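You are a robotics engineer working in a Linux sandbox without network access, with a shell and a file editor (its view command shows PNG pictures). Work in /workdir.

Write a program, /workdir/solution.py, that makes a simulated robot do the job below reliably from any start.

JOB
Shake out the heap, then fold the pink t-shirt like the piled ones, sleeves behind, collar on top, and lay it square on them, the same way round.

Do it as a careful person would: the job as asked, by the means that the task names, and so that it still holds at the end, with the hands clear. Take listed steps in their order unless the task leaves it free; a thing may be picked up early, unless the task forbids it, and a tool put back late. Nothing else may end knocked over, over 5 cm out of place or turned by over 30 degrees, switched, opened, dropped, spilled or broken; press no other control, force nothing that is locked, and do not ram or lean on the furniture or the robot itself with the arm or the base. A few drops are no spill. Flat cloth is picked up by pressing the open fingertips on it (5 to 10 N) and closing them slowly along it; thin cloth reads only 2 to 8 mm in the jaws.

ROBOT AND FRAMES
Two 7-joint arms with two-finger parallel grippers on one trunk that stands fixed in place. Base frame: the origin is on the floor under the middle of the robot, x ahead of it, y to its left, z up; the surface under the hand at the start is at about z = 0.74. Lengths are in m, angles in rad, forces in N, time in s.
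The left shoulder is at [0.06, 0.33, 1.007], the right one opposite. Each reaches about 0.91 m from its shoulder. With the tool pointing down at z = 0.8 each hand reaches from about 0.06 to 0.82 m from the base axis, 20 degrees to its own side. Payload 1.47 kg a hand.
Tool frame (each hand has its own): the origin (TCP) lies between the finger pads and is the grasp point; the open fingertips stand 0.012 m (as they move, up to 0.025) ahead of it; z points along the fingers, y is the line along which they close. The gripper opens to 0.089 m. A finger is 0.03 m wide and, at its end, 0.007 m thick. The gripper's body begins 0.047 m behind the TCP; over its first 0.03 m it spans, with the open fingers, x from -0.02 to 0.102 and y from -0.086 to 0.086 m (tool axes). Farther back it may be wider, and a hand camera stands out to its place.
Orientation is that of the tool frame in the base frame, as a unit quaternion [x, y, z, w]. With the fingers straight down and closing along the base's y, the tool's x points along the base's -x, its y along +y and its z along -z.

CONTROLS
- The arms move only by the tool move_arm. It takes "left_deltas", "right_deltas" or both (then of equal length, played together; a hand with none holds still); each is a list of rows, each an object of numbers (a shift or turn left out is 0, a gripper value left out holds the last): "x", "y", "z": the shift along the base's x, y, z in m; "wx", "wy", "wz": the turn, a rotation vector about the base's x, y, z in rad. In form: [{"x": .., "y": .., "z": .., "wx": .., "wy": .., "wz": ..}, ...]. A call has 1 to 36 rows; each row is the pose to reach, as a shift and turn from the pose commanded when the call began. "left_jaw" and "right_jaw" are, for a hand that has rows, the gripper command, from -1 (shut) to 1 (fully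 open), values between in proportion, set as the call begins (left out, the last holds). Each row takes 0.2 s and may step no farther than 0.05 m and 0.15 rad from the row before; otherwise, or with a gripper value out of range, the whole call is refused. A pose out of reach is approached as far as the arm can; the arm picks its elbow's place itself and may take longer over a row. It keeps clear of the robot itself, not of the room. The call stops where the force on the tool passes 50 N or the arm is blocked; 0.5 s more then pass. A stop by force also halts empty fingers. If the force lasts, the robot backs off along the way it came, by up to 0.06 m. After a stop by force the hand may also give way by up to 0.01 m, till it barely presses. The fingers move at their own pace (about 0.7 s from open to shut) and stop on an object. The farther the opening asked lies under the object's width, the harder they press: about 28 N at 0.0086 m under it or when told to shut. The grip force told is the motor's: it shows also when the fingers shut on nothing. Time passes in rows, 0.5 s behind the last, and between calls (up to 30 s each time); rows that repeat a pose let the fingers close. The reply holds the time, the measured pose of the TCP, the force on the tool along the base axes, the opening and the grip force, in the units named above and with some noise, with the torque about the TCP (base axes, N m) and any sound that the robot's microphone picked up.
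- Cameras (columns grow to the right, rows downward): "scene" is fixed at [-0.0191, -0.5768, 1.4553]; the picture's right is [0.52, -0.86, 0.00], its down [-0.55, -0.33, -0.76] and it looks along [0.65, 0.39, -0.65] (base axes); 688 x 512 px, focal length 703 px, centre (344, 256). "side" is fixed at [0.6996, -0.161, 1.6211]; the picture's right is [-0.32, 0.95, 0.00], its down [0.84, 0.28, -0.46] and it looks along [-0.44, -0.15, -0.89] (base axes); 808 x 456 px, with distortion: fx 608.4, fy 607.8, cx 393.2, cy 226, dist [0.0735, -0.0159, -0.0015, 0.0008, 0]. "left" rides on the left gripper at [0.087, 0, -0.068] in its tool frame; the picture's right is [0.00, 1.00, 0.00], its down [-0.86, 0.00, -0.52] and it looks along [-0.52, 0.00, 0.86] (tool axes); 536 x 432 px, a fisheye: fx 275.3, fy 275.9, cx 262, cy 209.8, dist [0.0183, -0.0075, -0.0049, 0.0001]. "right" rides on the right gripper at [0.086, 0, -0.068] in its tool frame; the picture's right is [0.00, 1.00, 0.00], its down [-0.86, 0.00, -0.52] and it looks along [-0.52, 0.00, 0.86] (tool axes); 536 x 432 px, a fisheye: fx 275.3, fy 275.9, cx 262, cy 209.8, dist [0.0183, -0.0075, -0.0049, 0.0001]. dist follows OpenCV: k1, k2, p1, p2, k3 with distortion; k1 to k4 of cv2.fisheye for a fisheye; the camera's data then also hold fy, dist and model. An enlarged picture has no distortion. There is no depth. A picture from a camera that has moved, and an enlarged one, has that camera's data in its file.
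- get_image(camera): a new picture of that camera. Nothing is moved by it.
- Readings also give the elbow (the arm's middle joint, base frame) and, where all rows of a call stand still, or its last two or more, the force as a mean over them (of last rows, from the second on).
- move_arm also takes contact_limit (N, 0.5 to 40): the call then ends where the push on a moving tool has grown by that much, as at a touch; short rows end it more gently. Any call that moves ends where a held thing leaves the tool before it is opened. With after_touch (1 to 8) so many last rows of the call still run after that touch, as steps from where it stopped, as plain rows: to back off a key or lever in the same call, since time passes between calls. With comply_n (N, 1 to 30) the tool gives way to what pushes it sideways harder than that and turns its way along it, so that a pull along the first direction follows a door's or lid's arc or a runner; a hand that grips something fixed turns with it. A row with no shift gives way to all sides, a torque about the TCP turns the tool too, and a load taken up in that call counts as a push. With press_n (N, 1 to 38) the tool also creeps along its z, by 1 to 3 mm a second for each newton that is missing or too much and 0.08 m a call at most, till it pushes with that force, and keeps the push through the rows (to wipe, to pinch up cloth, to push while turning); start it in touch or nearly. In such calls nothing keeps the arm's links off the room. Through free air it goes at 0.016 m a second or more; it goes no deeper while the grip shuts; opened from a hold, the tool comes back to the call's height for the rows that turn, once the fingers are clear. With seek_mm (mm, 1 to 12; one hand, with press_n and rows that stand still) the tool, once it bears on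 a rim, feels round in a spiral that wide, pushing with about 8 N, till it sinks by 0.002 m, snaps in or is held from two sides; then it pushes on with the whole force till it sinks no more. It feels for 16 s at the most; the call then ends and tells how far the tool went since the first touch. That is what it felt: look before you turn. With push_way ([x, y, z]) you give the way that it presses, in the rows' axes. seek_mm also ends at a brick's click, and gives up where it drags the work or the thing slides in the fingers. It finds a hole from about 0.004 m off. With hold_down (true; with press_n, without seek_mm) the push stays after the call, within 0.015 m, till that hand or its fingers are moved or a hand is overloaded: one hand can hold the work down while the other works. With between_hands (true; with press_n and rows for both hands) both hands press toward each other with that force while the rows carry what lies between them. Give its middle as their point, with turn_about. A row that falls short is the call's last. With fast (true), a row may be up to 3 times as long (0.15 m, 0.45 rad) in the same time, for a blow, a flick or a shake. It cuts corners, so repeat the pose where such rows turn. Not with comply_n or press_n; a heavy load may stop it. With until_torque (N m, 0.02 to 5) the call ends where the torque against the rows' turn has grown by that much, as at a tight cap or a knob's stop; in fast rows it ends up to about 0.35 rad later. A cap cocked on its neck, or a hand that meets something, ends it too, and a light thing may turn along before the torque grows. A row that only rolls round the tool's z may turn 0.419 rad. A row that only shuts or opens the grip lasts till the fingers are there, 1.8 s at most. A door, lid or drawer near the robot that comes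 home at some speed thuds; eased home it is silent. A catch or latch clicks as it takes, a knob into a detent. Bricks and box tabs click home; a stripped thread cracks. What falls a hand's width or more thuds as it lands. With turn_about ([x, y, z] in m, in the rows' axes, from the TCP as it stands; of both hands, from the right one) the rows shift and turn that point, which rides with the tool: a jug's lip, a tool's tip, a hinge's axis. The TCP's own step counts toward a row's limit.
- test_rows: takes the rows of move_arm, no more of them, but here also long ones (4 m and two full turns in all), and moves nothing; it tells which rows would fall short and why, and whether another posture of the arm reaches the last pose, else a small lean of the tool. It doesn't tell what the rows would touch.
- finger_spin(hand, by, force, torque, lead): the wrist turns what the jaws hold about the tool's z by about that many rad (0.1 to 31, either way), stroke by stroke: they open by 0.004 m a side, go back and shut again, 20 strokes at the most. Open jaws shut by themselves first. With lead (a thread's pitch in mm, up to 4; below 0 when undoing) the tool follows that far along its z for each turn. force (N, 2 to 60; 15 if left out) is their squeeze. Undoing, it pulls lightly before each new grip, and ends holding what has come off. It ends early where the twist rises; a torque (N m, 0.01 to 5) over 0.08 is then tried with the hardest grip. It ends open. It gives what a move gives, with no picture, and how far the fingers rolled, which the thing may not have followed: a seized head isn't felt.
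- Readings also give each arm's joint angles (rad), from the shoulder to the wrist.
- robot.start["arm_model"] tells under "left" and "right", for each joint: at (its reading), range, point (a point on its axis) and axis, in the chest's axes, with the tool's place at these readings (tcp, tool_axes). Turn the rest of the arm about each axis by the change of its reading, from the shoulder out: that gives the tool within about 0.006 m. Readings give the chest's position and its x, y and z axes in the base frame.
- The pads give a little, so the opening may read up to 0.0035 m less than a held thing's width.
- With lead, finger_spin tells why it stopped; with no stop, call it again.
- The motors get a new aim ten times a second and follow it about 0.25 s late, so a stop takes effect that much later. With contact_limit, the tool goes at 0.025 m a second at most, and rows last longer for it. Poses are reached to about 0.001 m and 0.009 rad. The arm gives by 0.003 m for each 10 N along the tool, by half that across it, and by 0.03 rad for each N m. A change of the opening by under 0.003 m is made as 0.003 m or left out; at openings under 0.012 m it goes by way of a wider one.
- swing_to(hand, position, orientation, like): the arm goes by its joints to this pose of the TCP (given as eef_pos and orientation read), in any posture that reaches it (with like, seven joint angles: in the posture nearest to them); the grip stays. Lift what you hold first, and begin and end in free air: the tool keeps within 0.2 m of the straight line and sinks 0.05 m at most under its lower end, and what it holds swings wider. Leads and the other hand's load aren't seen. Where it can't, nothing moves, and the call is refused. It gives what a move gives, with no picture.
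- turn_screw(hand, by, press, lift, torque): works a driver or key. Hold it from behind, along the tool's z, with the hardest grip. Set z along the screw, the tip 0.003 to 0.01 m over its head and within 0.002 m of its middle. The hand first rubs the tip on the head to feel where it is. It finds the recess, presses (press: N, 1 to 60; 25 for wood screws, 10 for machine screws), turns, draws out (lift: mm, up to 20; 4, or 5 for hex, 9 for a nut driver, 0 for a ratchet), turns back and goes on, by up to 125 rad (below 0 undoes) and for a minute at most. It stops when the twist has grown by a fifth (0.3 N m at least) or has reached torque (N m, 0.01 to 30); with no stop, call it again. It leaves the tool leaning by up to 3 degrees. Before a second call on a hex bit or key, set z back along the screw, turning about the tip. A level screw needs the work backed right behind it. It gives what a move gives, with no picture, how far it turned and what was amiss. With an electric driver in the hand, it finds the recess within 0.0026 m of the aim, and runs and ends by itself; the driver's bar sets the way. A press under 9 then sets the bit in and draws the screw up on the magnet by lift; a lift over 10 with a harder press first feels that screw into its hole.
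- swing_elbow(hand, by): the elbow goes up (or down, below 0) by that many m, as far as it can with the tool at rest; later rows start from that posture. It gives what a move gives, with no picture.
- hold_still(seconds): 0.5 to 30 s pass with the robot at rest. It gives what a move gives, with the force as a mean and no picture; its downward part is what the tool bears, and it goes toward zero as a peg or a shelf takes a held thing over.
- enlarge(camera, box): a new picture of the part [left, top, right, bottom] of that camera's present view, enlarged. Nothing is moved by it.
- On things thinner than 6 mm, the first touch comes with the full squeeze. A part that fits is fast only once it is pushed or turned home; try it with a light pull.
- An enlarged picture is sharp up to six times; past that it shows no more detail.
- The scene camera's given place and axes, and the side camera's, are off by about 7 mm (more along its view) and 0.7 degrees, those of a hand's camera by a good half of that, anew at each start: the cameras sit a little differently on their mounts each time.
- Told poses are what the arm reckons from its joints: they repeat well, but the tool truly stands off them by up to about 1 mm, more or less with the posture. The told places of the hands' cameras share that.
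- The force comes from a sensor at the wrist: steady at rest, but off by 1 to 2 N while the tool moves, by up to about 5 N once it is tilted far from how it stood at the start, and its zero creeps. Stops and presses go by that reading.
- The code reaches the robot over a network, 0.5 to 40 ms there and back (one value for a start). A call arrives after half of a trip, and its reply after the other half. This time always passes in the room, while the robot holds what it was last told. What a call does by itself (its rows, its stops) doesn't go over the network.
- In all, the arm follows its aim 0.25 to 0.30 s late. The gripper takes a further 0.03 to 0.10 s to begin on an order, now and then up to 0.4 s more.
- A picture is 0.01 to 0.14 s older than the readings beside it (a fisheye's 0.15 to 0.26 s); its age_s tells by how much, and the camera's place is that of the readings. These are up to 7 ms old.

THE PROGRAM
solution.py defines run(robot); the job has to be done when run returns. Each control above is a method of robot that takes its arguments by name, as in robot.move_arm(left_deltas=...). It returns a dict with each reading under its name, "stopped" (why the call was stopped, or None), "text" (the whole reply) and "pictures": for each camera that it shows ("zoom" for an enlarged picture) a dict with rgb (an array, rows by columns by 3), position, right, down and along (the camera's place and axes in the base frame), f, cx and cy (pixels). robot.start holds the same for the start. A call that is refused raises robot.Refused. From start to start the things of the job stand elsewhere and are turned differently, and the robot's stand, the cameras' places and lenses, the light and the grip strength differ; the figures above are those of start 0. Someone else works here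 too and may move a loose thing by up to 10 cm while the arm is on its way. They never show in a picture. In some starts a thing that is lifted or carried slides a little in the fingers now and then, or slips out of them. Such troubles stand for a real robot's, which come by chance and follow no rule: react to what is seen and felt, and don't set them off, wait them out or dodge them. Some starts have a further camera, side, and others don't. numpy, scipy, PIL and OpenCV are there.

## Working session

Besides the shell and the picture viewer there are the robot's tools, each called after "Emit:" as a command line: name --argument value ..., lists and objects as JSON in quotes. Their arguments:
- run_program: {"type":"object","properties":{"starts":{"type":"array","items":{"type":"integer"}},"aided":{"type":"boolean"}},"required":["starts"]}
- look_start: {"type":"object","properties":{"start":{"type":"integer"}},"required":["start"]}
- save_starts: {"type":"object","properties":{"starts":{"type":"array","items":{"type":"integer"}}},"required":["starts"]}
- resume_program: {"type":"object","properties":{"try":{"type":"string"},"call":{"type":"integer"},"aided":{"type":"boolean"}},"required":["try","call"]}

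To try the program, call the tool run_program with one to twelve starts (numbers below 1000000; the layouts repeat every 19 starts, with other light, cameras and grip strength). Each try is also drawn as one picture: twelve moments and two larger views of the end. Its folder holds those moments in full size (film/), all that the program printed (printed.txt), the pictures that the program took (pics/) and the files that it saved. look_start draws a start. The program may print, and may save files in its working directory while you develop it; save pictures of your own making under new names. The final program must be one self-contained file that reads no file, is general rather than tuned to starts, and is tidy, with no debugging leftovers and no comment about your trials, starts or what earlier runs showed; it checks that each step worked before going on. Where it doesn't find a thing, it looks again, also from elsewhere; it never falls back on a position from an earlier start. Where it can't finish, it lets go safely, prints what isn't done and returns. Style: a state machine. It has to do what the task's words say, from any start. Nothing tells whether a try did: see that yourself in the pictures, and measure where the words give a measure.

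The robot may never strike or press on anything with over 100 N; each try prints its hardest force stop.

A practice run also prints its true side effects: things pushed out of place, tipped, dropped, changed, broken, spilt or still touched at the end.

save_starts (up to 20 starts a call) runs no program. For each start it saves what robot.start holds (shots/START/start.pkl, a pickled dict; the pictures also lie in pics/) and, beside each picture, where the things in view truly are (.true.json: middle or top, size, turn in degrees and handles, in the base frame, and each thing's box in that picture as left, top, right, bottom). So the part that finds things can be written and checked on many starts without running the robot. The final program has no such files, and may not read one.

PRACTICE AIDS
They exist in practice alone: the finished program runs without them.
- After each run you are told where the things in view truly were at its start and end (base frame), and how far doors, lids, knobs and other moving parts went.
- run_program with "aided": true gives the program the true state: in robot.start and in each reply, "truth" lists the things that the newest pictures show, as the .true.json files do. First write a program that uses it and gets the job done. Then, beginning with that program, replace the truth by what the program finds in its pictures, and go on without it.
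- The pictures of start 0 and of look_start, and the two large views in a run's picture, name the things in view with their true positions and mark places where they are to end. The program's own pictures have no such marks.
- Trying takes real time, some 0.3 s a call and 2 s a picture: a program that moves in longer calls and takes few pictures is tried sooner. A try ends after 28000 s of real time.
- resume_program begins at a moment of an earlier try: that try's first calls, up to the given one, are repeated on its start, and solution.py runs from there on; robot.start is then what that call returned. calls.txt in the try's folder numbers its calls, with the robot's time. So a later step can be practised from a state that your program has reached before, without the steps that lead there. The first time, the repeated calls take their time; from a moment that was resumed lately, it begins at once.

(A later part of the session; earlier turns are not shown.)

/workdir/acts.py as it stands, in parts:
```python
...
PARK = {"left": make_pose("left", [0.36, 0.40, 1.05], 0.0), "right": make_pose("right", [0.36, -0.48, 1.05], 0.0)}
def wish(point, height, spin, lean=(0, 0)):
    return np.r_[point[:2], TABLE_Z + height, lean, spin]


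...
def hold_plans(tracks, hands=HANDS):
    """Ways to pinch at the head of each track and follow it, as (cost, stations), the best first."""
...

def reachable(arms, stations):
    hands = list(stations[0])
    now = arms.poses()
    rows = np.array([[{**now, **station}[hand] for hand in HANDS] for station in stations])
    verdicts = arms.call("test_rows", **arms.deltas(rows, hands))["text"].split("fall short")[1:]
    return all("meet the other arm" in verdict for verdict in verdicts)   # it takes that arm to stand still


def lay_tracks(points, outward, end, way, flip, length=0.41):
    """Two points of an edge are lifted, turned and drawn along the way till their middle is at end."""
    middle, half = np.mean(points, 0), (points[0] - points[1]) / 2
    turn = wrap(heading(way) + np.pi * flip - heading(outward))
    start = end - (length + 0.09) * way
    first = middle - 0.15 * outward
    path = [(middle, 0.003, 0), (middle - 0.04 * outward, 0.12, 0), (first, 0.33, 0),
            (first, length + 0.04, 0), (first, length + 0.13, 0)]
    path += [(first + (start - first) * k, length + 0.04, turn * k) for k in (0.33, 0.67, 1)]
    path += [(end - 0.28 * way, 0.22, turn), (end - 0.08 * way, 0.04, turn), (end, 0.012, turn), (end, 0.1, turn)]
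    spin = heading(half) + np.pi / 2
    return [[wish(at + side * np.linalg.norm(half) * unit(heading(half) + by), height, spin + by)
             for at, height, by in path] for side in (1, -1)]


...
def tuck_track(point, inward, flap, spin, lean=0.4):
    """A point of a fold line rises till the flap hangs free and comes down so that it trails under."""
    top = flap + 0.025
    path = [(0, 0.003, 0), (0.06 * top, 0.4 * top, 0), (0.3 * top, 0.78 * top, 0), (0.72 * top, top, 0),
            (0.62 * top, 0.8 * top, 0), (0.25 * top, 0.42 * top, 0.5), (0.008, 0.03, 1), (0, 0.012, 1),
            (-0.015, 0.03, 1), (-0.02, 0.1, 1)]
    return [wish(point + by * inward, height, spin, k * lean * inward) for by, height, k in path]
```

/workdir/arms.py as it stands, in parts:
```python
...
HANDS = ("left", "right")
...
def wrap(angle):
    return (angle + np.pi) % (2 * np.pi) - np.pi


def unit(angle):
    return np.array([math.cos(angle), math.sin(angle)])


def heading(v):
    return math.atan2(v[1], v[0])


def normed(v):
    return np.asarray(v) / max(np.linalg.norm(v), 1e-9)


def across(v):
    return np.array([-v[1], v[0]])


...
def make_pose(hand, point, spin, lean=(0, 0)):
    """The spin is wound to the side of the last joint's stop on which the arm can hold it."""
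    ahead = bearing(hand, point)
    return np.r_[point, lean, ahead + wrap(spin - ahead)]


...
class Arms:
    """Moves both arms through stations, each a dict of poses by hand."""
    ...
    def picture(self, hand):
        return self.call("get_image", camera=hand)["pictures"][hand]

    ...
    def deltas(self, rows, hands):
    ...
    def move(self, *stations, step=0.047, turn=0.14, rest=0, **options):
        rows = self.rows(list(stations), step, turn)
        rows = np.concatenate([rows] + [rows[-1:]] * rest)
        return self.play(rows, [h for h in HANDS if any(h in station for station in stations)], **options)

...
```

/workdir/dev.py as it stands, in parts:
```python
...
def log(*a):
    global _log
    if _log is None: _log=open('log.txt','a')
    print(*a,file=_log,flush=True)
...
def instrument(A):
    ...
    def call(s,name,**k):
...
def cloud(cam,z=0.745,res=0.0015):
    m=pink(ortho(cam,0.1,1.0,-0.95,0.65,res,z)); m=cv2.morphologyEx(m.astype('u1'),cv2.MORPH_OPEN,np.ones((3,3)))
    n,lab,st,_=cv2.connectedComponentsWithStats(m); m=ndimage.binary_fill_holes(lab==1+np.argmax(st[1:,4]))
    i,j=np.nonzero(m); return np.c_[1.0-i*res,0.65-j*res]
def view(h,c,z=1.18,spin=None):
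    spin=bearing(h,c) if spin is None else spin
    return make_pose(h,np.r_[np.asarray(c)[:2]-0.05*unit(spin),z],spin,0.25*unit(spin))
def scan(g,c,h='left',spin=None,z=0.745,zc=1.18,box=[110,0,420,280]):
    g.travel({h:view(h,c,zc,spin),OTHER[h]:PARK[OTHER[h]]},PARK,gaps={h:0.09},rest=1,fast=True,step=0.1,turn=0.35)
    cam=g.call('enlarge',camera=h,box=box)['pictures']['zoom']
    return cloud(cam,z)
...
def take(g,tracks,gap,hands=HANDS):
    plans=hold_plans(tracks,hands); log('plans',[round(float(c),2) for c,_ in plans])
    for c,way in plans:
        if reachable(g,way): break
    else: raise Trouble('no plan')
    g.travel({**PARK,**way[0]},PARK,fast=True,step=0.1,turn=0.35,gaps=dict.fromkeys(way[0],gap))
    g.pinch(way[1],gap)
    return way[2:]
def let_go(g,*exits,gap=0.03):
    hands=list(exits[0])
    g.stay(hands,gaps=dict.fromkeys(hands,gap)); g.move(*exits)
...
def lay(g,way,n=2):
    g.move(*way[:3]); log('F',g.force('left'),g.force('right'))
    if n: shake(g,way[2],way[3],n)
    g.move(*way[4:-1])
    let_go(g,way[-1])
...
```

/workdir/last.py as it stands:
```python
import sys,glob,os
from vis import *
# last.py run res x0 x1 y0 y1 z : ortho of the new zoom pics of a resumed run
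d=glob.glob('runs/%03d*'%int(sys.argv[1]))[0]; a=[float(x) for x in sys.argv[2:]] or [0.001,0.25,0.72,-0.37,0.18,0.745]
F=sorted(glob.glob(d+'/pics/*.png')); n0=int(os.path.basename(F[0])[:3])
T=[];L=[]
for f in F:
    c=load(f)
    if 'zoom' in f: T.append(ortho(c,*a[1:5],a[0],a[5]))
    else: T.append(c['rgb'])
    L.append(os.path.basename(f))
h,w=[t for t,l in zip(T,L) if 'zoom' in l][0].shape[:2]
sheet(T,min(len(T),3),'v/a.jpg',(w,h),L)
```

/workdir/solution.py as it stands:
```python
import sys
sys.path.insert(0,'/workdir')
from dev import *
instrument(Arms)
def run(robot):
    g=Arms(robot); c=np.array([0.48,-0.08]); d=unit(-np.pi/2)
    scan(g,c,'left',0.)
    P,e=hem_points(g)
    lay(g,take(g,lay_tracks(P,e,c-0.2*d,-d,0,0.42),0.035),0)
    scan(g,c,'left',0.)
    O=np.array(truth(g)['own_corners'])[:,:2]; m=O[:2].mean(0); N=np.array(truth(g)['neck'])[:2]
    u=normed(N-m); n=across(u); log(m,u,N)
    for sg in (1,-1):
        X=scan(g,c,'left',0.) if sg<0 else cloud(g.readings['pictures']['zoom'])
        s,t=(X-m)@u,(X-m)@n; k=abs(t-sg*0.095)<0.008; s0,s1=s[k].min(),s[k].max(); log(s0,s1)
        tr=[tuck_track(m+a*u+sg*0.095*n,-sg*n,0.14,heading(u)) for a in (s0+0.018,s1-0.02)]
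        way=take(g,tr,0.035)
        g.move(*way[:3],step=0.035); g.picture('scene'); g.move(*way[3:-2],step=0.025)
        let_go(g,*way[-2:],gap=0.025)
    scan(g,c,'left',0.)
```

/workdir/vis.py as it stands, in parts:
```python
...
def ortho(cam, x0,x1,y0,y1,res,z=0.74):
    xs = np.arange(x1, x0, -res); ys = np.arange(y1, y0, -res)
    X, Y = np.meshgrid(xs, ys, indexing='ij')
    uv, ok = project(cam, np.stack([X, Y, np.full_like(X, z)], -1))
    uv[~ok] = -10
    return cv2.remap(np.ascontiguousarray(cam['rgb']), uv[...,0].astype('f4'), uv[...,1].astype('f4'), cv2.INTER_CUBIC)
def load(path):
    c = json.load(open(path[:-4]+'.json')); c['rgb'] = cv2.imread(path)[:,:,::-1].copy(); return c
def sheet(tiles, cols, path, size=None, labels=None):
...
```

View /workdir/v/a.jpg

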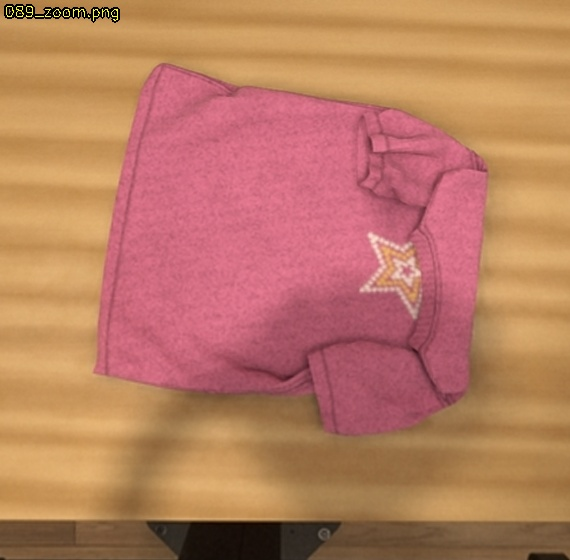

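```bash
cd /workdir && python - <<'E'
s=open('acts.py').read()
s=s.replace('''    verdicts = arms.call("test_rows", **arms.deltas(rows, hands))["text"].split("fall short")[1:]
    return all("meet the other arm" in verdict for verdict in verdicts)   # it takes that arm to stand still
''','''    return "fall short" not in arms.call("test_rows", **arms.deltas(rows, hands))["text"]
''')
s=s.replace("start = end - (length + 0.09) * way","start = end - (length + 0.06) * way")
s=s.replace("turn * k) for k in (0.33, 0.67, 1)]","turn * k) for k in (0.33, 0.67, 1)]").replace("(first + (start - first) * k, length + 0.04,","(first + (start - first) * k, length + 0.02,")
s=s.replace("(end - 0.28 * way, 0.22, turn)","(end - 0.27 * way, 0.22, turn)")
open('acts.py','w').write(s)
E
cat > feas3.py <<'E'
from acts import *
import sys
def best(tr):
    p=hold_plans(tr); return p[0][0] if p else 9
for c in ([0.44,-0.08],[0.50,-0.06],[0.5,0.15],[0.57,0.05],[0.58,0.12]):
    c=np.array(c); print(c,' u: lay(A,B) tuckL tuckR half')
    for th in range(-180,180,15):
        u=unit(math.radians(th)); n=across(u); d=-u; end=c+0.2*d
        L=[]
        tr=[[wish(end-a*d+sg*0.135*n,h,heading(u)) for a,h in((0,0.003),(0.08,0.04),(0.27,0.22),(0.48,0.44))] for sg in(1,-1)]
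        pl=hold_plans(tr); A=[min([k for k,w in pl if (w[1]['left'][:2]-c)@n*sg>0]+[9]) for sg in(1,-1)]
        T=[best([tuck_track(c+a*u+sg*0.095*n,-sg*n,0.14,heading(u))[::2] for a in(-0.2,0.18)]) for sg in(1,-1)]
        H=best([tuck_track(c-0.01*u+sg*0.075*n,u,0.2,heading(n))[::2] for sg in(1,-1)])
        print(' %4d  %4.2f %4.2f | %4.2f %4.2f | %4.2f'%(th,*A,*T,H),flush=True)
E
nohup python feas3.py > v/feas3.txt 2>&1 &
cd /workdir; sed -i 's/lay(g,take(g,lay_tracks(P,e,c-0.2\*d,-d,0,0.42),0.035),0)/d=unit(math.radians(-105)); lay(g,take(g,lay_tracks(P,e,c-0.2*d,-d,0,0.42),0.035),0)/' solution.py; python - <<'E'
import sys; sys.path.insert(0,'/workdir')
from dev import *
O=np.array([[0.695, 0.042], [0.388, 0.102], [0.333, -0.136]]); e=normed(O[1]-O[0]); u=across(e); u*=np.sign(u@(O[2]-O[0]))
P=np.array([O[0]+e*.018+u*.018,O[1]-e*.018+u*.018]); c=np.array([0.48,-0.08])
for th in (-90,-105,-120,-135):
    d=unit(math.radians(th)); print(th,[round(float(k),2) for k,_ in hold_plans(lay_tracks(P,-u,c-0.2*d,-d,0,0.42))])
E
```

```text
-90 [0.55, 0.71, 0.72, 0.95, 1.0, 1.23]
-105 [0.4, 0.51, 0.62, 0.66, 0.72, 0.82]
-120 [0.29, 0.32, 0.59, 0.63, 0.74, 0.83]
-135 [0.21, 0.26, 0.96, 1.0]
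```

```bash
cd /workdir && sed -i 's/radians(-105)/radians(-110)/' solution.py
```

```text
(no output)
```

Emit:
resume_program --try "014_start38" --call 60 --aided true

```text
start 38: the program ran to its end; ended at 205 s after 37 calls; force stops 0; side effects: none; picture: runs/016_start38/film.png
truly, at the start (base frame, m): pink t-shirt middle [0.555, -0.417, 0.766], its own corners (two of the hem, then the upper outer ends) [[0.572, -0.425, 0.741], [0.543, -0.365, 0.741], [0.525, -0.327, 0.745], [0.614, -0.496, 0.741]], the middle of its top edge [0.565, -0.302, 0.741], 23% lying open; folded teal t-shirt middle [0.441, -0.633, 0.771], turned -89.0 degrees; folded purple t-shirt middle [0.448, -0.632, 0.75], turned -90.0 degrees
truly, at the end (base frame, m): pink t-shirt middle [0.473, -0.079, 0.748], its own corners (two of the hem, then the upper outer ends) [[0.605, 0.116, 0.742], [0.468, 0.148, 0.741], [0.411, -0.175, 0.741], [0.475, -0.173, 0.741]], the middle of its top edge [0.417, -0.267, 0.742], 62% lying open; folded teal t-shirt middle [0.441, -0.633, 0.771], turned -89.0 degrees; folded purple t-shirt middle [0.448, -0.632, 0.75], turned -90.0 degrees
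```

```bash
cd /workdir; cat runs/016*/log.txt | cut -c1-200; rm v/a.jpg; python last.py 16 0.001 0.2 0.76 -0.37 0.2 0.745; tail -2 runs/016*/calls.txt
```

```text
[1 t=136.0 r1] l[ 0.43  -0.081  1.179] [ 0.2 -0.  -0. ] F0.1 g0.0889 e0.01 | r[ 0.36 -0.48  1.05] [-0. -0.  0.] F0.4 g0.0299 e0.12 
[2 pic] {'own_corners': [[0.695, 0.042, 0.742], [0.388, 0.102, 0.742], [0.333, -0.136, 0.758], [0.579, -0.18, 0.762]], 'neck': [0.472, -0.223, 0.749], 'lies_open': 0.74, 'top_z': 0.77}
plans [0.38, 0.45, 0.62, 0.68, 0.69, 0.81]
[3 test] every row is in reach
[4 t=140.8 r2] l[0.402 0.079 0.832] [ 0.  -0.  -1.8] F0.0 g0.0348 e0.00 | r[0.674 0.027 0.834] [0.1 0.1 1.4] F0.2 g0.0351 e0.07 
[5 t=142.8 r4] l[0.402 0.082 0.753] [ 0.   0.  -1.8] F0.1 g0.0348 e0.01 | r[0.674 0.028 0.753] [0.  0.1 1.4] F0.0 g0.0351 e0.07 
[6 t=144.3 r6] l[0.404 0.082 0.741] [ 0.   0.  -1.8] F4.4 g0.0351 e0.01 | r[0.675 0.029 0.743] [0.  0.1 1.4] F6.2 g0.0356 e0.07 
[7 t=149.8 r31] l[0.406 0.081 0.742] [ 0.  -0.  -1.8] F7.1 g0.0065 e0.01 | r[0.674 0.031 0.743] [0.  0.1 1.4] F7.2 g0.0039 e0.07 
[8 t=152.6 r16] l[ 0.37  -0.065  1.196] [-0.1 -0.3 -1.8] F-0.8 g0.006 e0.00 | r[ 0.644 -0.121  1.194] [0.2 0.3 1.4] F-0.1 g0.0039 e0.05 
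F [ 3.3 -0.9 -0.8] [-3.3  0.8 -0.1]
[9 t=158.4 r26] l[0.418 0.154 0.752] [-0.  -0.  -1.9] F-0.3 g0.0057 e0.01 | r[0.68  0.061 0.754] [0.1 0.1 1.2] F0.7 g0.0039 e0.05 
[10 t=160.1 r5] l[0.419 0.156 0.752] [-0.   0.  -1.9] F-0.2 g0.0296 e0.01 | r[0.68  0.061 0.754] [0.1 0.1 1.2] F0.3 g0.0299 e0.05 
[11 t=161.0 r2] l[0.418 0.155 0.84 ] [ 0.   0.  -1.9] F-0.6 g0.0296 e0.00 | r[0.678 0.06  0.838] [0.1 0.1 1.2] F-1.0 g0.0299 e0.05 
[12 t=163.4 r2] l[ 0.431 -0.08   1.18 ] [ 0.2 -0.  -0. ] F0.3 g0.0889 e0.02 | r[ 0.361 -0.48   1.051] [ 0. -0.  0.] F-0.3 g0.0299 e0.20 
[13 pic] {'own_corners': [[0.691, 0.079, 0.742], [0.415, 0.175, 0.741], [0.258, -0.084, 0.741], [0.604, -0.224, 0.741]], 'neck': [0.41, -0.267, 0.742], 'lies_open': 0.93, 'top_z': 0.776}
[0.553 0.127] [-0.341 -0.94 ] [ 0.41  -0.267]
-0.009722104202739492 0.40100399371691914
plans [0.03, 0.03, 0.16, 0.16]
[14 test] every row is in reach
[15 t=166.7 r1] l[0.638 0.088 0.83 ] [-0.  -0.  -1.9] F-1.5 g0.0356 e0.05 | r[ 0.513 -0.263  0.834] [-0.   0.   1.2] F0.2 g0.0348 e0.14 
[16 t=167.8 r2] l[0.64  0.085 0.756] [ 0.   0.  -1.9] F0.3 g0.0356 e0.05 | r[ 0.512 -0.264  0.753] [-0.  -0.   1.2] F0.2 g0.0348 e0.15 
[17 t=169.4 r6] l[0.641 0.084 0.742] [ 0.  -0.  -1.9] F3.4 g0.0356 e0.05 | r[ 0.512 -0.264  0.742] [ 0.  -0.   1.2] F6.5 g0.0351 e0.16 
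[18 t=174.9 r30] l[0.642 0.084 0.742] [ 0.   0.  -1.9] F6.9 g0.0044 e0.05 | r[ 0.513 -0.263  0.742] [ 0.  -0.   1.2] F6.6 g0.0039 e0.16 
[19 t=177.0 r10] l[0.527 0.128 0.899] [ 0.   0.  -1.9] F-0.3 g0.0039 e0.02 | r[ 0.399 -0.225  0.901] [-0.  -0.   1.2] F-0.1 g0.0036 e0.16 
[20 pic] {'own_corners': [[0.541, 0.142, 0.852], [0.415, 0.168, 0.742], [0.253, -0.091, 0.741], [0.448, -0.19, 0.778]], 'neck': [0.369, -0.253, 0.822], 'lies_open': 0.43, 'top_z': 0.913}
[21 t=179.6 r12] l[0.639 0.087 0.752] [-0.2  0.  -1.9] F-0.3 g0.0039 e0.04 | r[ 0.513 -0.263  0.752] [-0.4  0.1  1.2] F-0.1 g0.0036 e0.16 
[22 t=180.5 r4] l[0.639 0.087 0.752] [-0.2  0.  -1.9] F-0.4 g0.0252 e0.04 | r[ 0.513 -0.263  0.752] [-0.4  0.1  1.2] F0.2 g0.0247 e0.16 
[23 t=182.2 r3] l[0.658 0.08  0.839] [-0.1  0.  -1.9] F-0.3 g0.0252 e0.04 | r[ 0.531 -0.271  0.84 ] [-0.4  0.1  1.2] F0.1 g0.0247 e0.14 
[24 t=185.3 r2] l[ 0.43  -0.081  1.181] [ 0.2 -0.  -0. ] F0.1 g0.0884 e0.01 | r[ 0.36 -0.48  1.05] [-0. -0.  0.] F0.0 g0.0247 e0.15 
[25 pic] {'own_corners': [[0.611, 0.114, 0.742], [0.415, 0.168, 0.742], [0.252, -0.093, 0.741], [0.477, -0.176, 0.741]], 'neck': [0.429, -0.275, 0.742], 'lies_open': 0.74, 'top_z': 0.77}
-0.007406692637399977 0.4008966330570115
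plans [0.01, 0.02, 0.22, 0.23]
[26 test] every row is in reach
[27 t=188.9 r2] l[0.46  0.149 0.834] [ 0.  -0.  -1.9] F0.3 g0.0351 e0.00 | r[ 0.334 -0.199  0.834] [0.  0.  1.2] F0.1 g0.0348 e0.22 
[28 t=190.8 r4] l[0.461 0.15  0.752] [ 0.  -0.  -1.9] F-0.1 g0.0351 e0.01 | r[ 0.334 -0.199  0.753] [0.  0.  1.2] F0.3 g0.0348 e0.20 
[29 t=192.4 r6] l[0.462 0.149 0.742] [ 0.  -0.  -1.9] F7.9 g0.0356 e0.01 | r[ 0.334 -0.198  0.742] [0.  0.  1.2] F2.5 g0.0348 e0.20 
[30 t=194.3 r10] l[0.462 0.149 0.742] [ 0.  -0.  -1.9] F6.5 g0.0039 e0.01 | r[ 0.335 -0.198  0.742] [0.  0.  1.2] F5.2 g0.0036 e0.20 
[31 t=197.0 r14] l[0.57  0.111 0.901] [-0.   0.  -1.9] F-0.1 g0.0036 e0.01 | r[ 0.443 -0.239  0.903] [-0.  -0.   1.2] F-0.1 g0.0031 e0.17 
[32 pic] {'own_corners': [[0.606, 0.116, 0.742], [0.561, 0.115, 0.869], [0.431, -0.189, 0.791], [0.476, -0.173, 0.741]], 'neck': [0.451, -0.281, 0.797], 'lies_open': 0.31, 'top_z': 0.915}
[33 t=200.9 r22] l[0.459 0.149 0.752] [ 0.4 -0.1 -1.9] F0.5 g0.0036 e0.01 | r[ 0.333 -0.199  0.752] [ 0.3 -0.2  1.2] F0.5 g0.0031 e0.02 
[34 t=202.1 r5] l[0.46  0.149 0.753] [ 0.4 -0.1 -1.9] F0.9 g0.0247 e0.01 | r[ 0.333 -0.199  0.752] [ 0.3 -0.2  1.2] F0.1 g0.0252 e0.02 
[35 t=203.2 r5] l[0.441 0.157 0.84 ] [ 0.4 -0.1 -1.9] F0.4 g0.0247 e0.04 | r[ 0.315 -0.192  0.84 ] [ 0.3 -0.2  1.2] F-0.2 g0.0252 e0.07 
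[36 t=205.3 r2] l[ 0.429 -0.081  1.18 ] [ 0.2  0.  -0. ] F0.3 g0.0889 e0.00 | r[ 0.359 -0.48   1.05 ] [0. 0. 0.] F0.0 g0.0252 e0.05 
[37 pic] {'own_corners': [[0.605, 0.116, 0.742], [0.468, 0.148, 0.741], [0.411, -0.175, 0.741], [0.475, -0.173, 0.741]], 'neck': [0.417, -0.267, 0.742], 'lies_open': 0.62, 'top_z': 0.769}
96 205.3 s move_arm
97 205.4 s enlarge
```

View /workdir/v/a.jpg

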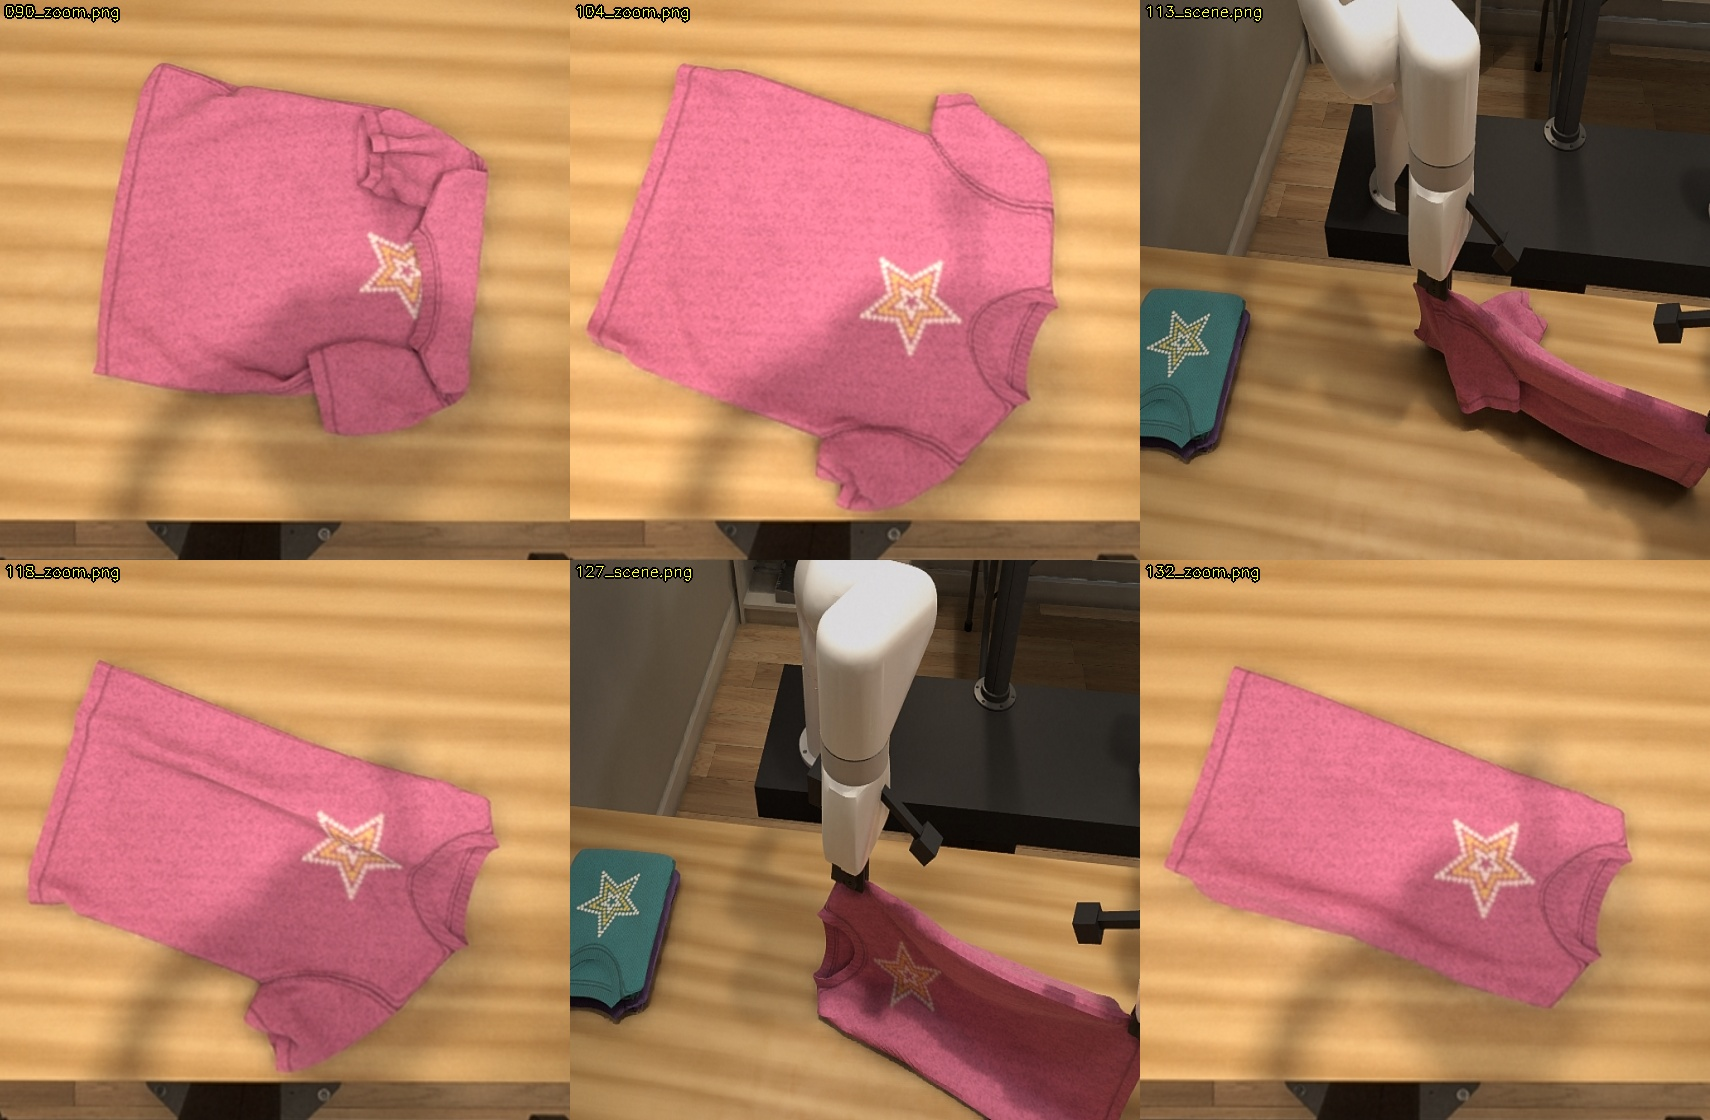

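```bash
cd /workdir
sed -n 70,76p runs/016*/calls.txt; cat v/feas3.txt | head -80
cat > solution.py <<'E'
import sys
sys.path.insert(0,'/workdir')
from dev import *
instrument(Arms)
def frame(X,u):
    n=across(u); s,t=X@u,X@n; return n,s.min(),s.max(),*np.percentile(t,[1,99])
def run(robot):
    g=Arms(robot); c=np.array([0.48,-0.08]); u=unit(math.radians(-110))
    X=cloud(g.call('enlarge',camera='left',box=[110,0,420,280])['pictures']['zoom'])
    n,s0,s1,t0,t1=frame(X,u); log(s0,s1,t0,t1)
    tr=[tuck_track((s1-0.222)*u+t*n,u,0.2,heading(n)) for t in (t0+0.025,t1-0.025)]
    way=take(g,tr,0.035)
    g.move(*way[:3],step=0.035); g.picture('scene'); g.move(*way[3:-2],step=0.025)
    let_go(g,*way[-2:],gap=0.025)
    X=scan(g,c,'left',0.)
    n,s0,s1,t0,t1=frame(X,u); log(s0,s1,t0,t1)
    p=(s0+0.022)*u+(t0+t1)/2*n; d=unit(math.radians(181)); end=np.array([0.441,-0.633])+0.1*d; sp=heading(n); turn=wrap(heading(d)-heading(-u))
    tr=[wish(p,0.003,sp),wish(p+0.03*u,0.1,sp),wish(p+0.1*u,0.2,sp),wish(p+0.15*u,0.33,sp),wish(end-0.25*d,0.33,sp+turn),wish(end-0.24*d,0.27,sp+turn),wish(end-0.12*d,0.16,sp+turn),wish(end-0.02*d,0.075,sp+turn,-0.4*d),wish(end,0.056,sp+turn,-0.4*d),wish(end+0.015*d,0.075,sp+turn,-0.4*d),wish(end+0.02*d,0.15,sp+turn,-0.4*d)]
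    way=take(g,[tr],0.035,['right'])
    g.move(*way[:3],step=0.035); g.picture('scene'); g.move(*way[3:5]); g.picture('scene'); g.move(*way[5:-2],step=0.025)
    let_go(g,*way[-2:],gap=0.025)
    scan(g,[0.441,-0.633],'right',0.,zc=1.05)
E
```

```text
70 160.1 s move_arm
71 161.0 s move_arm
72 163.4 s move_arm
73 163.4 s enlarge
74 164.8 s test_rows
75 166.7 s move_arm
76 167.8 s move_arm
[ 0.44 -0.08]  u: lay(A,B) tuckL tuckR half
 -180  9.00 0.00 | 0.14 0.02 | 0.45
 -165  9.00 0.00 | 0.32 0.02 | 0.48
 -150  9.00 0.05 | 0.17 0.02 | 0.44
 -135  9.00 0.12 | 0.08 0.02 | 0.45
 -120  0.77 0.34 | 0.04 0.05 | 0.45
 -105  0.59 0.65 | 0.02 0.07 | 0.41
  -90  0.62 0.79 | 0.02 0.06 | 0.43
  -75  0.65 1.15 | 0.02 0.03 | 0.48
  -60  0.70 1.24 | 0.02 0.02 | 0.46
  -45  0.53 1.52 | 0.02 0.02 | 0.46
  -30  0.36 1.66 | 0.03 0.02 | 0.43
  -15  0.36 2.42 | 0.03 0.04 | 0.33
    0  0.32 9.00 | 0.02 0.12 | 0.33
   15  0.25 9.00 | 0.02 0.26 | 0.42
   30  0.23 2.70 | 0.02 0.14 | 0.46
   45  0.32 2.58 | 0.03 0.07 | 0.45
   60  0.27 1.63 | 0.08 0.04 | 0.45
   75  0.28 1.33 | 0.10 0.02 | 0.45
   90  0.31 0.97 | 0.06 0.02 | 0.44
  105  0.47 0.46 | 0.03 0.02 | 0.48
  120  0.78 0.27 | 0.02 0.02 | 0.45
  135  1.22 0.19 | 0.02 0.03 | 0.45
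  150  9.00 0.06 | 0.02 0.03 | 0.47
  165  9.00 0.00 | 0.04 0.04 | 0.47
[ 0.5  -0.06]  u: lay(A,B) tuckL tuckR half
 -180  9.00 0.00 | 0.24 0.10 | 0.37
 -165  9.00 0.00 | 0.69 0.03 | 0.47
 -150  9.00 0.05 | 0.52 0.02 | 0.44
 -135  9.00 0.14 | 0.24 0.02 | 0.46
 -120  9.00 0.34 | 0.08 0.02 | 0.45
 -105  0.76 0.64 | 0.03 0.02 | 0.49
  -90  0.77 0.92 | 0.02 0.02 | 0.52
  -75  9.00 1.15 | 0.02 0.02 | 0.49
  -60  9.00 9.00 | 0.04 0.02 | 0.47
  -45  0.74 9.00 | 0.06 0.02 | 0.47
  -30  0.56 9.00 | 0.08 0.02 | 0.40
  -15  0.49 9.00 | 0.10 0.02 | 0.29
    0  0.42 9.00 | 0.05 0.18 | 0.28
   15  0.38 9.00 | 0.02 0.52 | 0.36
   30  0.39 9.00 | 0.02 0.43 | 0.44
   45  0.45 9.00 | 0.02 0.20 | 0.45
   60  0.45 9.00 | 0.02 0.07 | 0.45
   75  0.44 9.00 | 0.03 0.03 | 0.48
   90  0.47 9.00 | 0.03 0.02 | 0.50
  105  0.66 0.94 | 0.02 0.02 | 0.54
  120  1.04 0.50 | 0.02 0.04 | 0.48
  135  9.00 0.30 | 0.02 0.07 | 0.46
  150  9.00 0.13 | 0.02 0.10 | 0.46
  165  9.00 0.04 | 0.02 0.14 | 0.40
[0.5  0.15]  u: lay(A,B) tuckL tuckR half
 -180  9.00 0.03 | 0.11 1.51 | 0.37
 -165  9.00 0.14 | 0.05 0.07 | 0.34
 -150  9.00 0.35 | 0.05 0.02 | 0.45
 -135  9.00 0.77 | 0.04 0.02 | 0.50
 -120  1.35 9.00 | 0.03 0.02 | 0.60
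 -105  0.71 9.00 | 0.02 0.02 | 0.81
  -90  0.46 9.00 | 0.03 0.03 | 0.56
  -75  0.34 9.00 | 0.06 0.05 | 0.48
  -60  0.31 9.00 | 9.00 0.06 | 0.46
  -45  0.36 9.00 | 9.00 0.03 | 0.46
  -30  0.34 9.00 | 9.00 0.02 | 0.44
  -15  0.41 9.00 | 9.00 0.04 | 0.41
    0  0.50 9.00 | 1.25 0.06 | 0.29
   15  0.63 9.00 | 0.08 0.04 | 0.26
   30  9.00 9.00 | 0.02 0.04 | 0.33
   45  9.00 9.00 | 0.02 0.04 | 0.51
   60  9.00 9.00 | 0.02 0.03 | 0.55
   75  9.00 1.71 | 0.02 0.02 | 0.72
   90  9.00 1.16 | 0.03 0.02 | 0.57
  105  9.00 0.74 | 0.04 0.06 | 0.47
  120  9.00 0.43 | 0.04 9.00 | 0.46
  135  9.00 0.17 | 0.02 9.00 | 0.44
  150  9.00 0.03 | 0.03 9.00 | 0.44
  165  9.00 0.00 | 0.06 9.00 | 0.46
[0.57 0.05]  u: lay(A,B) tuckL tuckR half
 -180  9.00 0.09 | 0.45 0.61 | 0.30
 -165  9.00 0.20 | 0.64 0.05 | 0.34
 -150  9.00 0.42 | 0.56 0.02 | 0.47
 -135  9.00 9.00 | 0.40 0.02 | 0.51
```

Emit:
resume_program --try "016_start38" --call 96 --aided true

```text
start 38: the program crashed; ended at 227 s after 14 calls; force stops 0; side effects: none; picture: runs/017_start38/film.png
truly, at the start (base frame, m): pink t-shirt middle [0.555, -0.417, 0.766], its own corners (two of the hem, then the upper outer ends) [[0.572, -0.425, 0.741], [0.543, -0.365, 0.741], [0.525, -0.327, 0.745], [0.614, -0.496, 0.741]], the middle of its top edge [0.565, -0.302, 0.741], 23% lying open; folded teal t-shirt middle [0.441, -0.633, 0.771], turned -89.0 degrees; folded purple t-shirt middle [0.448, -0.632, 0.75], turned -90.0 degrees
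truly, at the end (base frame, m): pink t-shirt middle [0.45, -0.14, 0.753], its own corners (two of the hem, then the upper outer ends) [[0.496, -0.226, 0.741], [0.323, -0.144, 0.742], [0.353, -0.163, 0.756], [0.48, -0.187, 0.757]], the middle of its top edge [0.426, -0.247, 0.742], 36% lying open; folded teal t-shirt middle [0.441, -0.633, 0.771], turned -89.0 degrees; folded purple t-shirt middle [0.448, -0.632, 0.75], turned -90.0 degrees
Traceback (most recent call last):
  File "solution.py", line 19, in run
    way=take(g,[tr],0.035,['right'])
  File "/workdir/dev.py", line 54, in take
    else: raise Trouble('no plan')
          ^^^^^^^^^^^^^^^^^^^^^^^^
arms.Trouble: no plan
```

```bash
cd /workdir; cat runs/017*/log.txt | cut -c1-200; rm v/a.jpg; cat > last.py <<'E'
import sys,glob,os
from vis import *
# last.py run [half size] : ortho of the zoom pics (centred on the view), other pics as they are
d=glob.glob('runs/%03d*'%int(sys.argv[1]))[0]; r=float(sys.argv[2]) if len(sys.argv)>2 else 0.25; skip=int(sys.argv[3]) if len(sys.argv)>3 else 0
F=sorted(glob.glob(d+'/pics/*.png'))[skip:]
T=[];L=[]
for f in F:
    c=load(f)
    if 'zoom' in f:
        p=np.array(c['position']); a=np.array(c['along']); m=p+a*(0.75-p[2])/a[2]
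        T.append(ortho(c,m[0]-r,m[0]+r,m[1]-r,m[1]+r,r/250,0.75))
    else: T.append(c['rgb'])
    L.append(os.path.basename(f))
sheet(T,min(len(T),3),'v/a.jpg',(500,500),L)
E
python last.py 17; tail -2 runs/017*/calls.txt
```

```text
[1 pic] {'own_corners': [[0.605, 0.116, 0.742], [0.468, 0.148, 0.741], [0.411, -0.175, 0.741], [0.475, -0.173, 0.741]], 'neck': [0.417, -0.267, 0.742], 'lies_open': 0.62, 'top_z': 0.769}
-0.32379817065984345 0.11888505661300687 0.3616488525352785 0.5760606240228388
plans [0.31, 0.45, 0.67, 0.97, 0.97, 1.41]
[2 test] every row is in reach
[3 t=209.2 r2] l[ 0.4   -0.037  0.833] [ 0.2 -0.1 -0.3] F0.5 g0.0348 e0.00 | r[ 0.556 -0.093  0.835] [-0.3  0.1 -0.3] F0.0 g0.0351 e0.01 
[4 t=211.2 r6] l[ 0.398 -0.033  0.753] [ 0.2 -0.1 -0.4] F0.5 g0.0348 e0.01 | r[ 0.552 -0.09   0.752] [-0.3  0.1 -0.4] F-0.1 g0.0351 e0.01 
[5 t=212.7 r9] l[ 0.4   -0.035  0.746] [ 0.2 -0.1 -0.4] F5.0 g0.0348 e0.01 | r[ 0.551 -0.089  0.747] [-0.3  0.1 -0.4] F7.0 g0.0356 e0.01 
[6 t=214.7 r14] l[ 0.401 -0.036  0.746] [ 0.2 -0.1 -0.4] F7.7 g0.0031 e0.01 | r[ 0.552 -0.088  0.748] [-0.3  0.1 -0.3] F7.7 g0.006 e0.01 
[7 t=217.0 r14] l[ 0.342 -0.186  0.961] [-0.  -0.3 -0.3] F-0.5 g0.0023 e0.00 | r[ 0.494 -0.244  0.96 ] [-0.3  0.1 -0.4] F-0.2 g0.006 e0.00 
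[8 pic] {'own_corners': [[0.488, -0.244, 0.76], [0.309, -0.162, 0.763], [0.339, -0.188, 0.802], [0.453, -0.233, 0.829]], 'neck': [0.415, -0.268, 0.758], 'lies_open': 0.14, 'top_z': 0.976}
[9 t=220.0 r18] l[ 0.399 -0.036  0.753] [ 0.1 -0.5 -0.3] F1.8 g0.0023 e0.02 | r[ 0.555 -0.092  0.755] [-0.3 -0.2 -0.3] F4.0 g0.006 e0.01 
[10 t=221.8 r11] l[ 0.399 -0.035  0.753] [ 0.1 -0.5 -0.3] F1.7 g0.0244 e0.02 | r[ 0.555 -0.092  0.755] [-0.3 -0.2 -0.3] F0.3 g0.0247 e0.01 
[11 t=223.7 r5] l[ 0.406 -0.016  0.84 ] [ 0.1 -0.5 -0.3] F-0.3 g0.0244 e0.01 | r[ 0.559 -0.074  0.837] [-0.3 -0.1 -0.3] F0.0 g0.0247 e0.01 
[12 t=226.4 r1] l[ 0.43 -0.08  1.18] [ 0.2  0.  -0. ] F0.2 g0.0884 e0.02 | r[ 0.36  -0.48   1.051] [-0.  0. -0.] F0.0 g0.0247 e0.06 
[13 pic] {'own_corners': [[0.496, -0.226, 0.741], [0.323, -0.144, 0.742], [0.353, -0.163, 0.756], [0.48, -0.187, 0.757]], 'neck': [0.426, -0.247, 0.742], 'lies_open': 0.36, 'top_z': 0.776}
-0.12949431182331086 0.0988924081489295 0.3298763874246726 0.5865708067322912
plans [0.23]
[14 test] right hand would fall short: row 4, 5, 6, 7, 8 (row 4: the arm would meet the other arm; short by 0.076 m and 0.0 rad; another posture of the arm reaches the last pose)
109 226.5 s enlarge
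110 227.2 s test_rows
```

View /workdir/v/a.jpg

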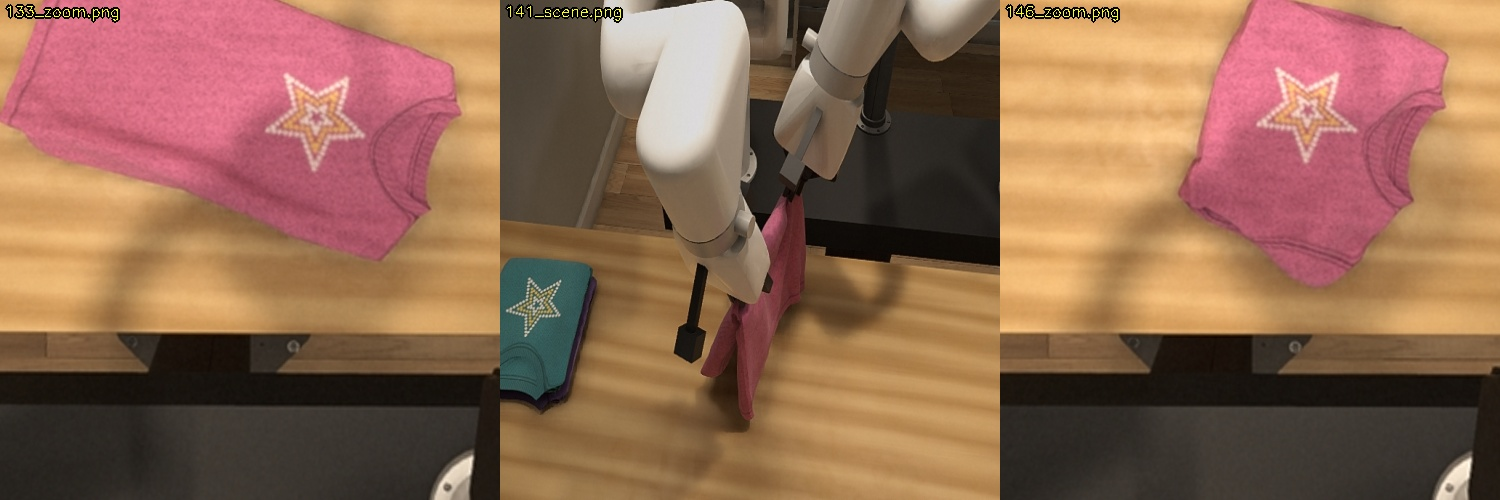

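```bash
cd /workdir && python - <<'E'
s=open('acts.py').read()
a=s.index("def reachable"); b=s.index("def lay_tracks")
s=s[:a]+'''def reachable(arms, stations):
    rows = np.array([[{**PARK, **station}[hand] for hand in HANDS] for station in stations])
    return "fall short" not in arms.call("test_rows", **arms.deltas(rows, HANDS))["text"]


'''+s[b:]
open('acts.py','w').write(s)
s=open('dev.py').read()
s=s.replace("return make_pose(h,np.r_[np.asarray(c)[:2]-0.05*unit(spin),z],spin,0.25*unit(spin))","return make_pose(h,np.r_[np.asarray(c)[:2]-0.05*unit(spin),z],spin,0.25*unit(spin))")
open('dev.py','w').write(s)
s=open('last.py').read()
s=s.replace("m=p+a*(0.75-p[2])/a[2]","m=p+a*(0.75-p[2])/a[2]+[0.12,0,0]*np.array(p[2]-0.75)/0.53")
open('last.py','w').write(s)
E
cat > solution.py <<'E'
import sys
sys.path.insert(0,'/workdir')
from dev import *
instrument(Arms)
def frame(X,u):
    n=across(u); s,t=X@u,X@n; return n,s.min(),s.max(),*np.percentile(t,[1,99])
def run(robot):
    g=Arms(robot); c=np.array([0.48,-0.08]); u=unit(math.radians(-110)); n=across(u)
    p=(-0.1295+0.022)*u+0.475*n; d=unit(math.radians(181)); end=np.array([0.441,-0.633])+0.1*d; sp=heading(n); turn=wrap(heading(d)-heading(-u))
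    tr=[wish(p,0.003,sp),wish(p+0.03*u,0.1,sp),wish(p+0.1*u,0.2,sp),wish(p+0.15*u,0.33,sp),wish(end-0.25*d,0.33,sp+turn),wish(end-0.24*d,0.27,sp+turn),wish(end-0.12*d,0.16,sp+turn),wish(end-0.02*d,0.075,sp+turn,-0.4*d),wish(end,0.056,sp+turn,-0.4*d),wish(end+0.015*d,0.075,sp+turn,-0.4*d),wish(end+0.02*d,0.15,sp+turn,-0.4*d)]
    way=take(g,[tr],0.035,['right'])
    g.move(*way[:1],step=0.035); g.picture('scene');g.move(*way[1:3],step=0.035); g.picture('scene'); g.move(*way[3:5]); g.picture('scene'); g.move(*way[5:-2],step=0.025); g.picture('scene')
    let_go(g,*way[-2:],gap=0.025)
    scan(g,[0.441,-0.633],'right',0.,zc=1.05)
E
```

```text
(no output)
```

Emit:
resume_program --try "017_start38" --call 108 --aided true

```text
start 38: the program ran to its end; ended at 250 s after 17 calls; force stops 0; side effects: none; picture: runs/018_start38/film.png
truly, at the start (base frame, m): pink t-shirt middle [0.555, -0.417, 0.766], its own corners (two of the hem, then the upper outer ends) [[0.572, -0.425, 0.741], [0.543, -0.365, 0.741], [0.525, -0.327, 0.745], [0.614, -0.496, 0.741]], the middle of its top edge [0.565, -0.302, 0.741], 23% lying open; folded teal t-shirt middle [0.441, -0.633, 0.771], turned -89.0 degrees; folded purple t-shirt middle [0.448, -0.632, 0.75], turned -90.0 degrees
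truly, at the end (base frame, m): pink t-shirt middle [0.456, -0.632, 0.798], its own corners (two of the hem, then the upper outer ends) [[0.506, -0.646, 0.783], [0.555, -0.674, 0.788], [0.511, -0.701, 0.783], [0.541, -0.538, 0.763]], the middle of its top edge [0.54, -0.637, 0.796], 28% lying open; folded teal t-shirt middle [0.441, -0.633, 0.771], turned -89.0 degrees; folded purple t-shirt middle [0.448, -0.632, 0.75], turned -90.0 degrees
```

```bash
cd /workdir; cat runs/018*/log.txt | cut -c1-200; rm v/a.jpg; python last.py 18 0.2
```

```text
plans [0.23]
[1 test] every row is in reach
[2 t=229.0 r2] l[0.362 0.399 1.051] [0. 0. 0.] F-0.1 g0.0884 e0.07 | r[ 0.483 -0.061  0.833] [ 0.   0.  -0.3] F0.2 g0.0348 e0.02 
[3 t=230.3 r3] r[ 0.483 -0.061  0.753] [ 0.   0.  -0.3] F0.5 g0.0348 e0.03 
[4 t=231.9 r8] r[ 0.484 -0.061  0.744] [ 0.  -0.  -0.3] F7.2 g0.0351 e0.03 
[5 t=232.8 r7] r[ 0.485 -0.061  0.744] [ 0.   0.  -0.3] F6.9 g0.0036 e0.03 
[6 t=233.9 r7] r[ 0.471 -0.091  0.836] [-0.   0.  -0.3] F-0.7 g0.0036 e0.01 
[7 pic] {'own_corners': [[0.497, -0.23, 0.742], [0.326, -0.139, 0.742], [0.356, -0.157, 0.757], [0.48, -0.178, 0.757]], 'neck': [0.429, -0.242, 0.742], 'lies_open': 0.3, 'top_z': 0.852}
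[8 t=236.2 r12] r[ 0.432 -0.202  1.071] [-0.   0.  -0.3] F-0.8 g0.0036 e0.01 
[9 pic] {'own_corners': [[0.464, -0.148, 0.828], [0.405, -0.177, 0.845], [0.396, -0.129, 0.868], [0.505, -0.231, 0.847]], 'neck': [0.401, -0.257, 0.879], 'lies_open': 0.17, 'top_z': 1.087}
[10 t=240.1 r19] r[ 0.581 -0.63   1.011] [0.  0.  1.6] F-0.7 g0.0036 e0.02 
[11 pic] {'own_corners': [[0.532, -0.643, 0.783], [0.57, -0.663, 0.78], [0.516, -0.687, 0.807], [0.557, -0.546, 0.787]], 'neck': [0.601, -0.636, 0.811], 'lies_open': 0.16, 'top_z': 1.025}
[12 t=244.8 r34] r[ 0.341 -0.635  0.795] [0.4 0.  1.6] F0.8 g0.0036 e0.14 
[13 pic] {'own_corners': [[0.506, -0.646, 0.783], [0.555, -0.674, 0.788], [0.511, -0.701, 0.783], [0.54, -0.537, 0.764]], 'neck': [0.539, -0.635, 0.798], 'lies_open': 0.27, 'top_z': 0.839}
[14 t=245.8 r5] r[ 0.341 -0.634  0.795] [0.4 0.  1.6] F0.4 g0.0255 e0.14 
[15 t=247.1 r4] r[ 0.321 -0.635  0.891] [0.4 0.  1.6] F0.0 g0.0255 e0.19 
[16 t=249.9 r2] l[0.359 0.402 1.049] [0. 0. 0.] F0.3 g0.0884 e0.07 | r[ 0.391 -0.634  1.049] [ 0.3 -0.  -0. ] F0.1 g0.0884 e0.15 
[17 pic] {'own_corners': [[0.506, -0.646, 0.783], [0.555, -0.674, 0.788], [0.511, -0.701, 0.783], [0.541, -0.538, 0.763]], 'neck': [0.54, -0.637, 0.796], 'lies_open': 0.28, 'top_z': 0.839}
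```

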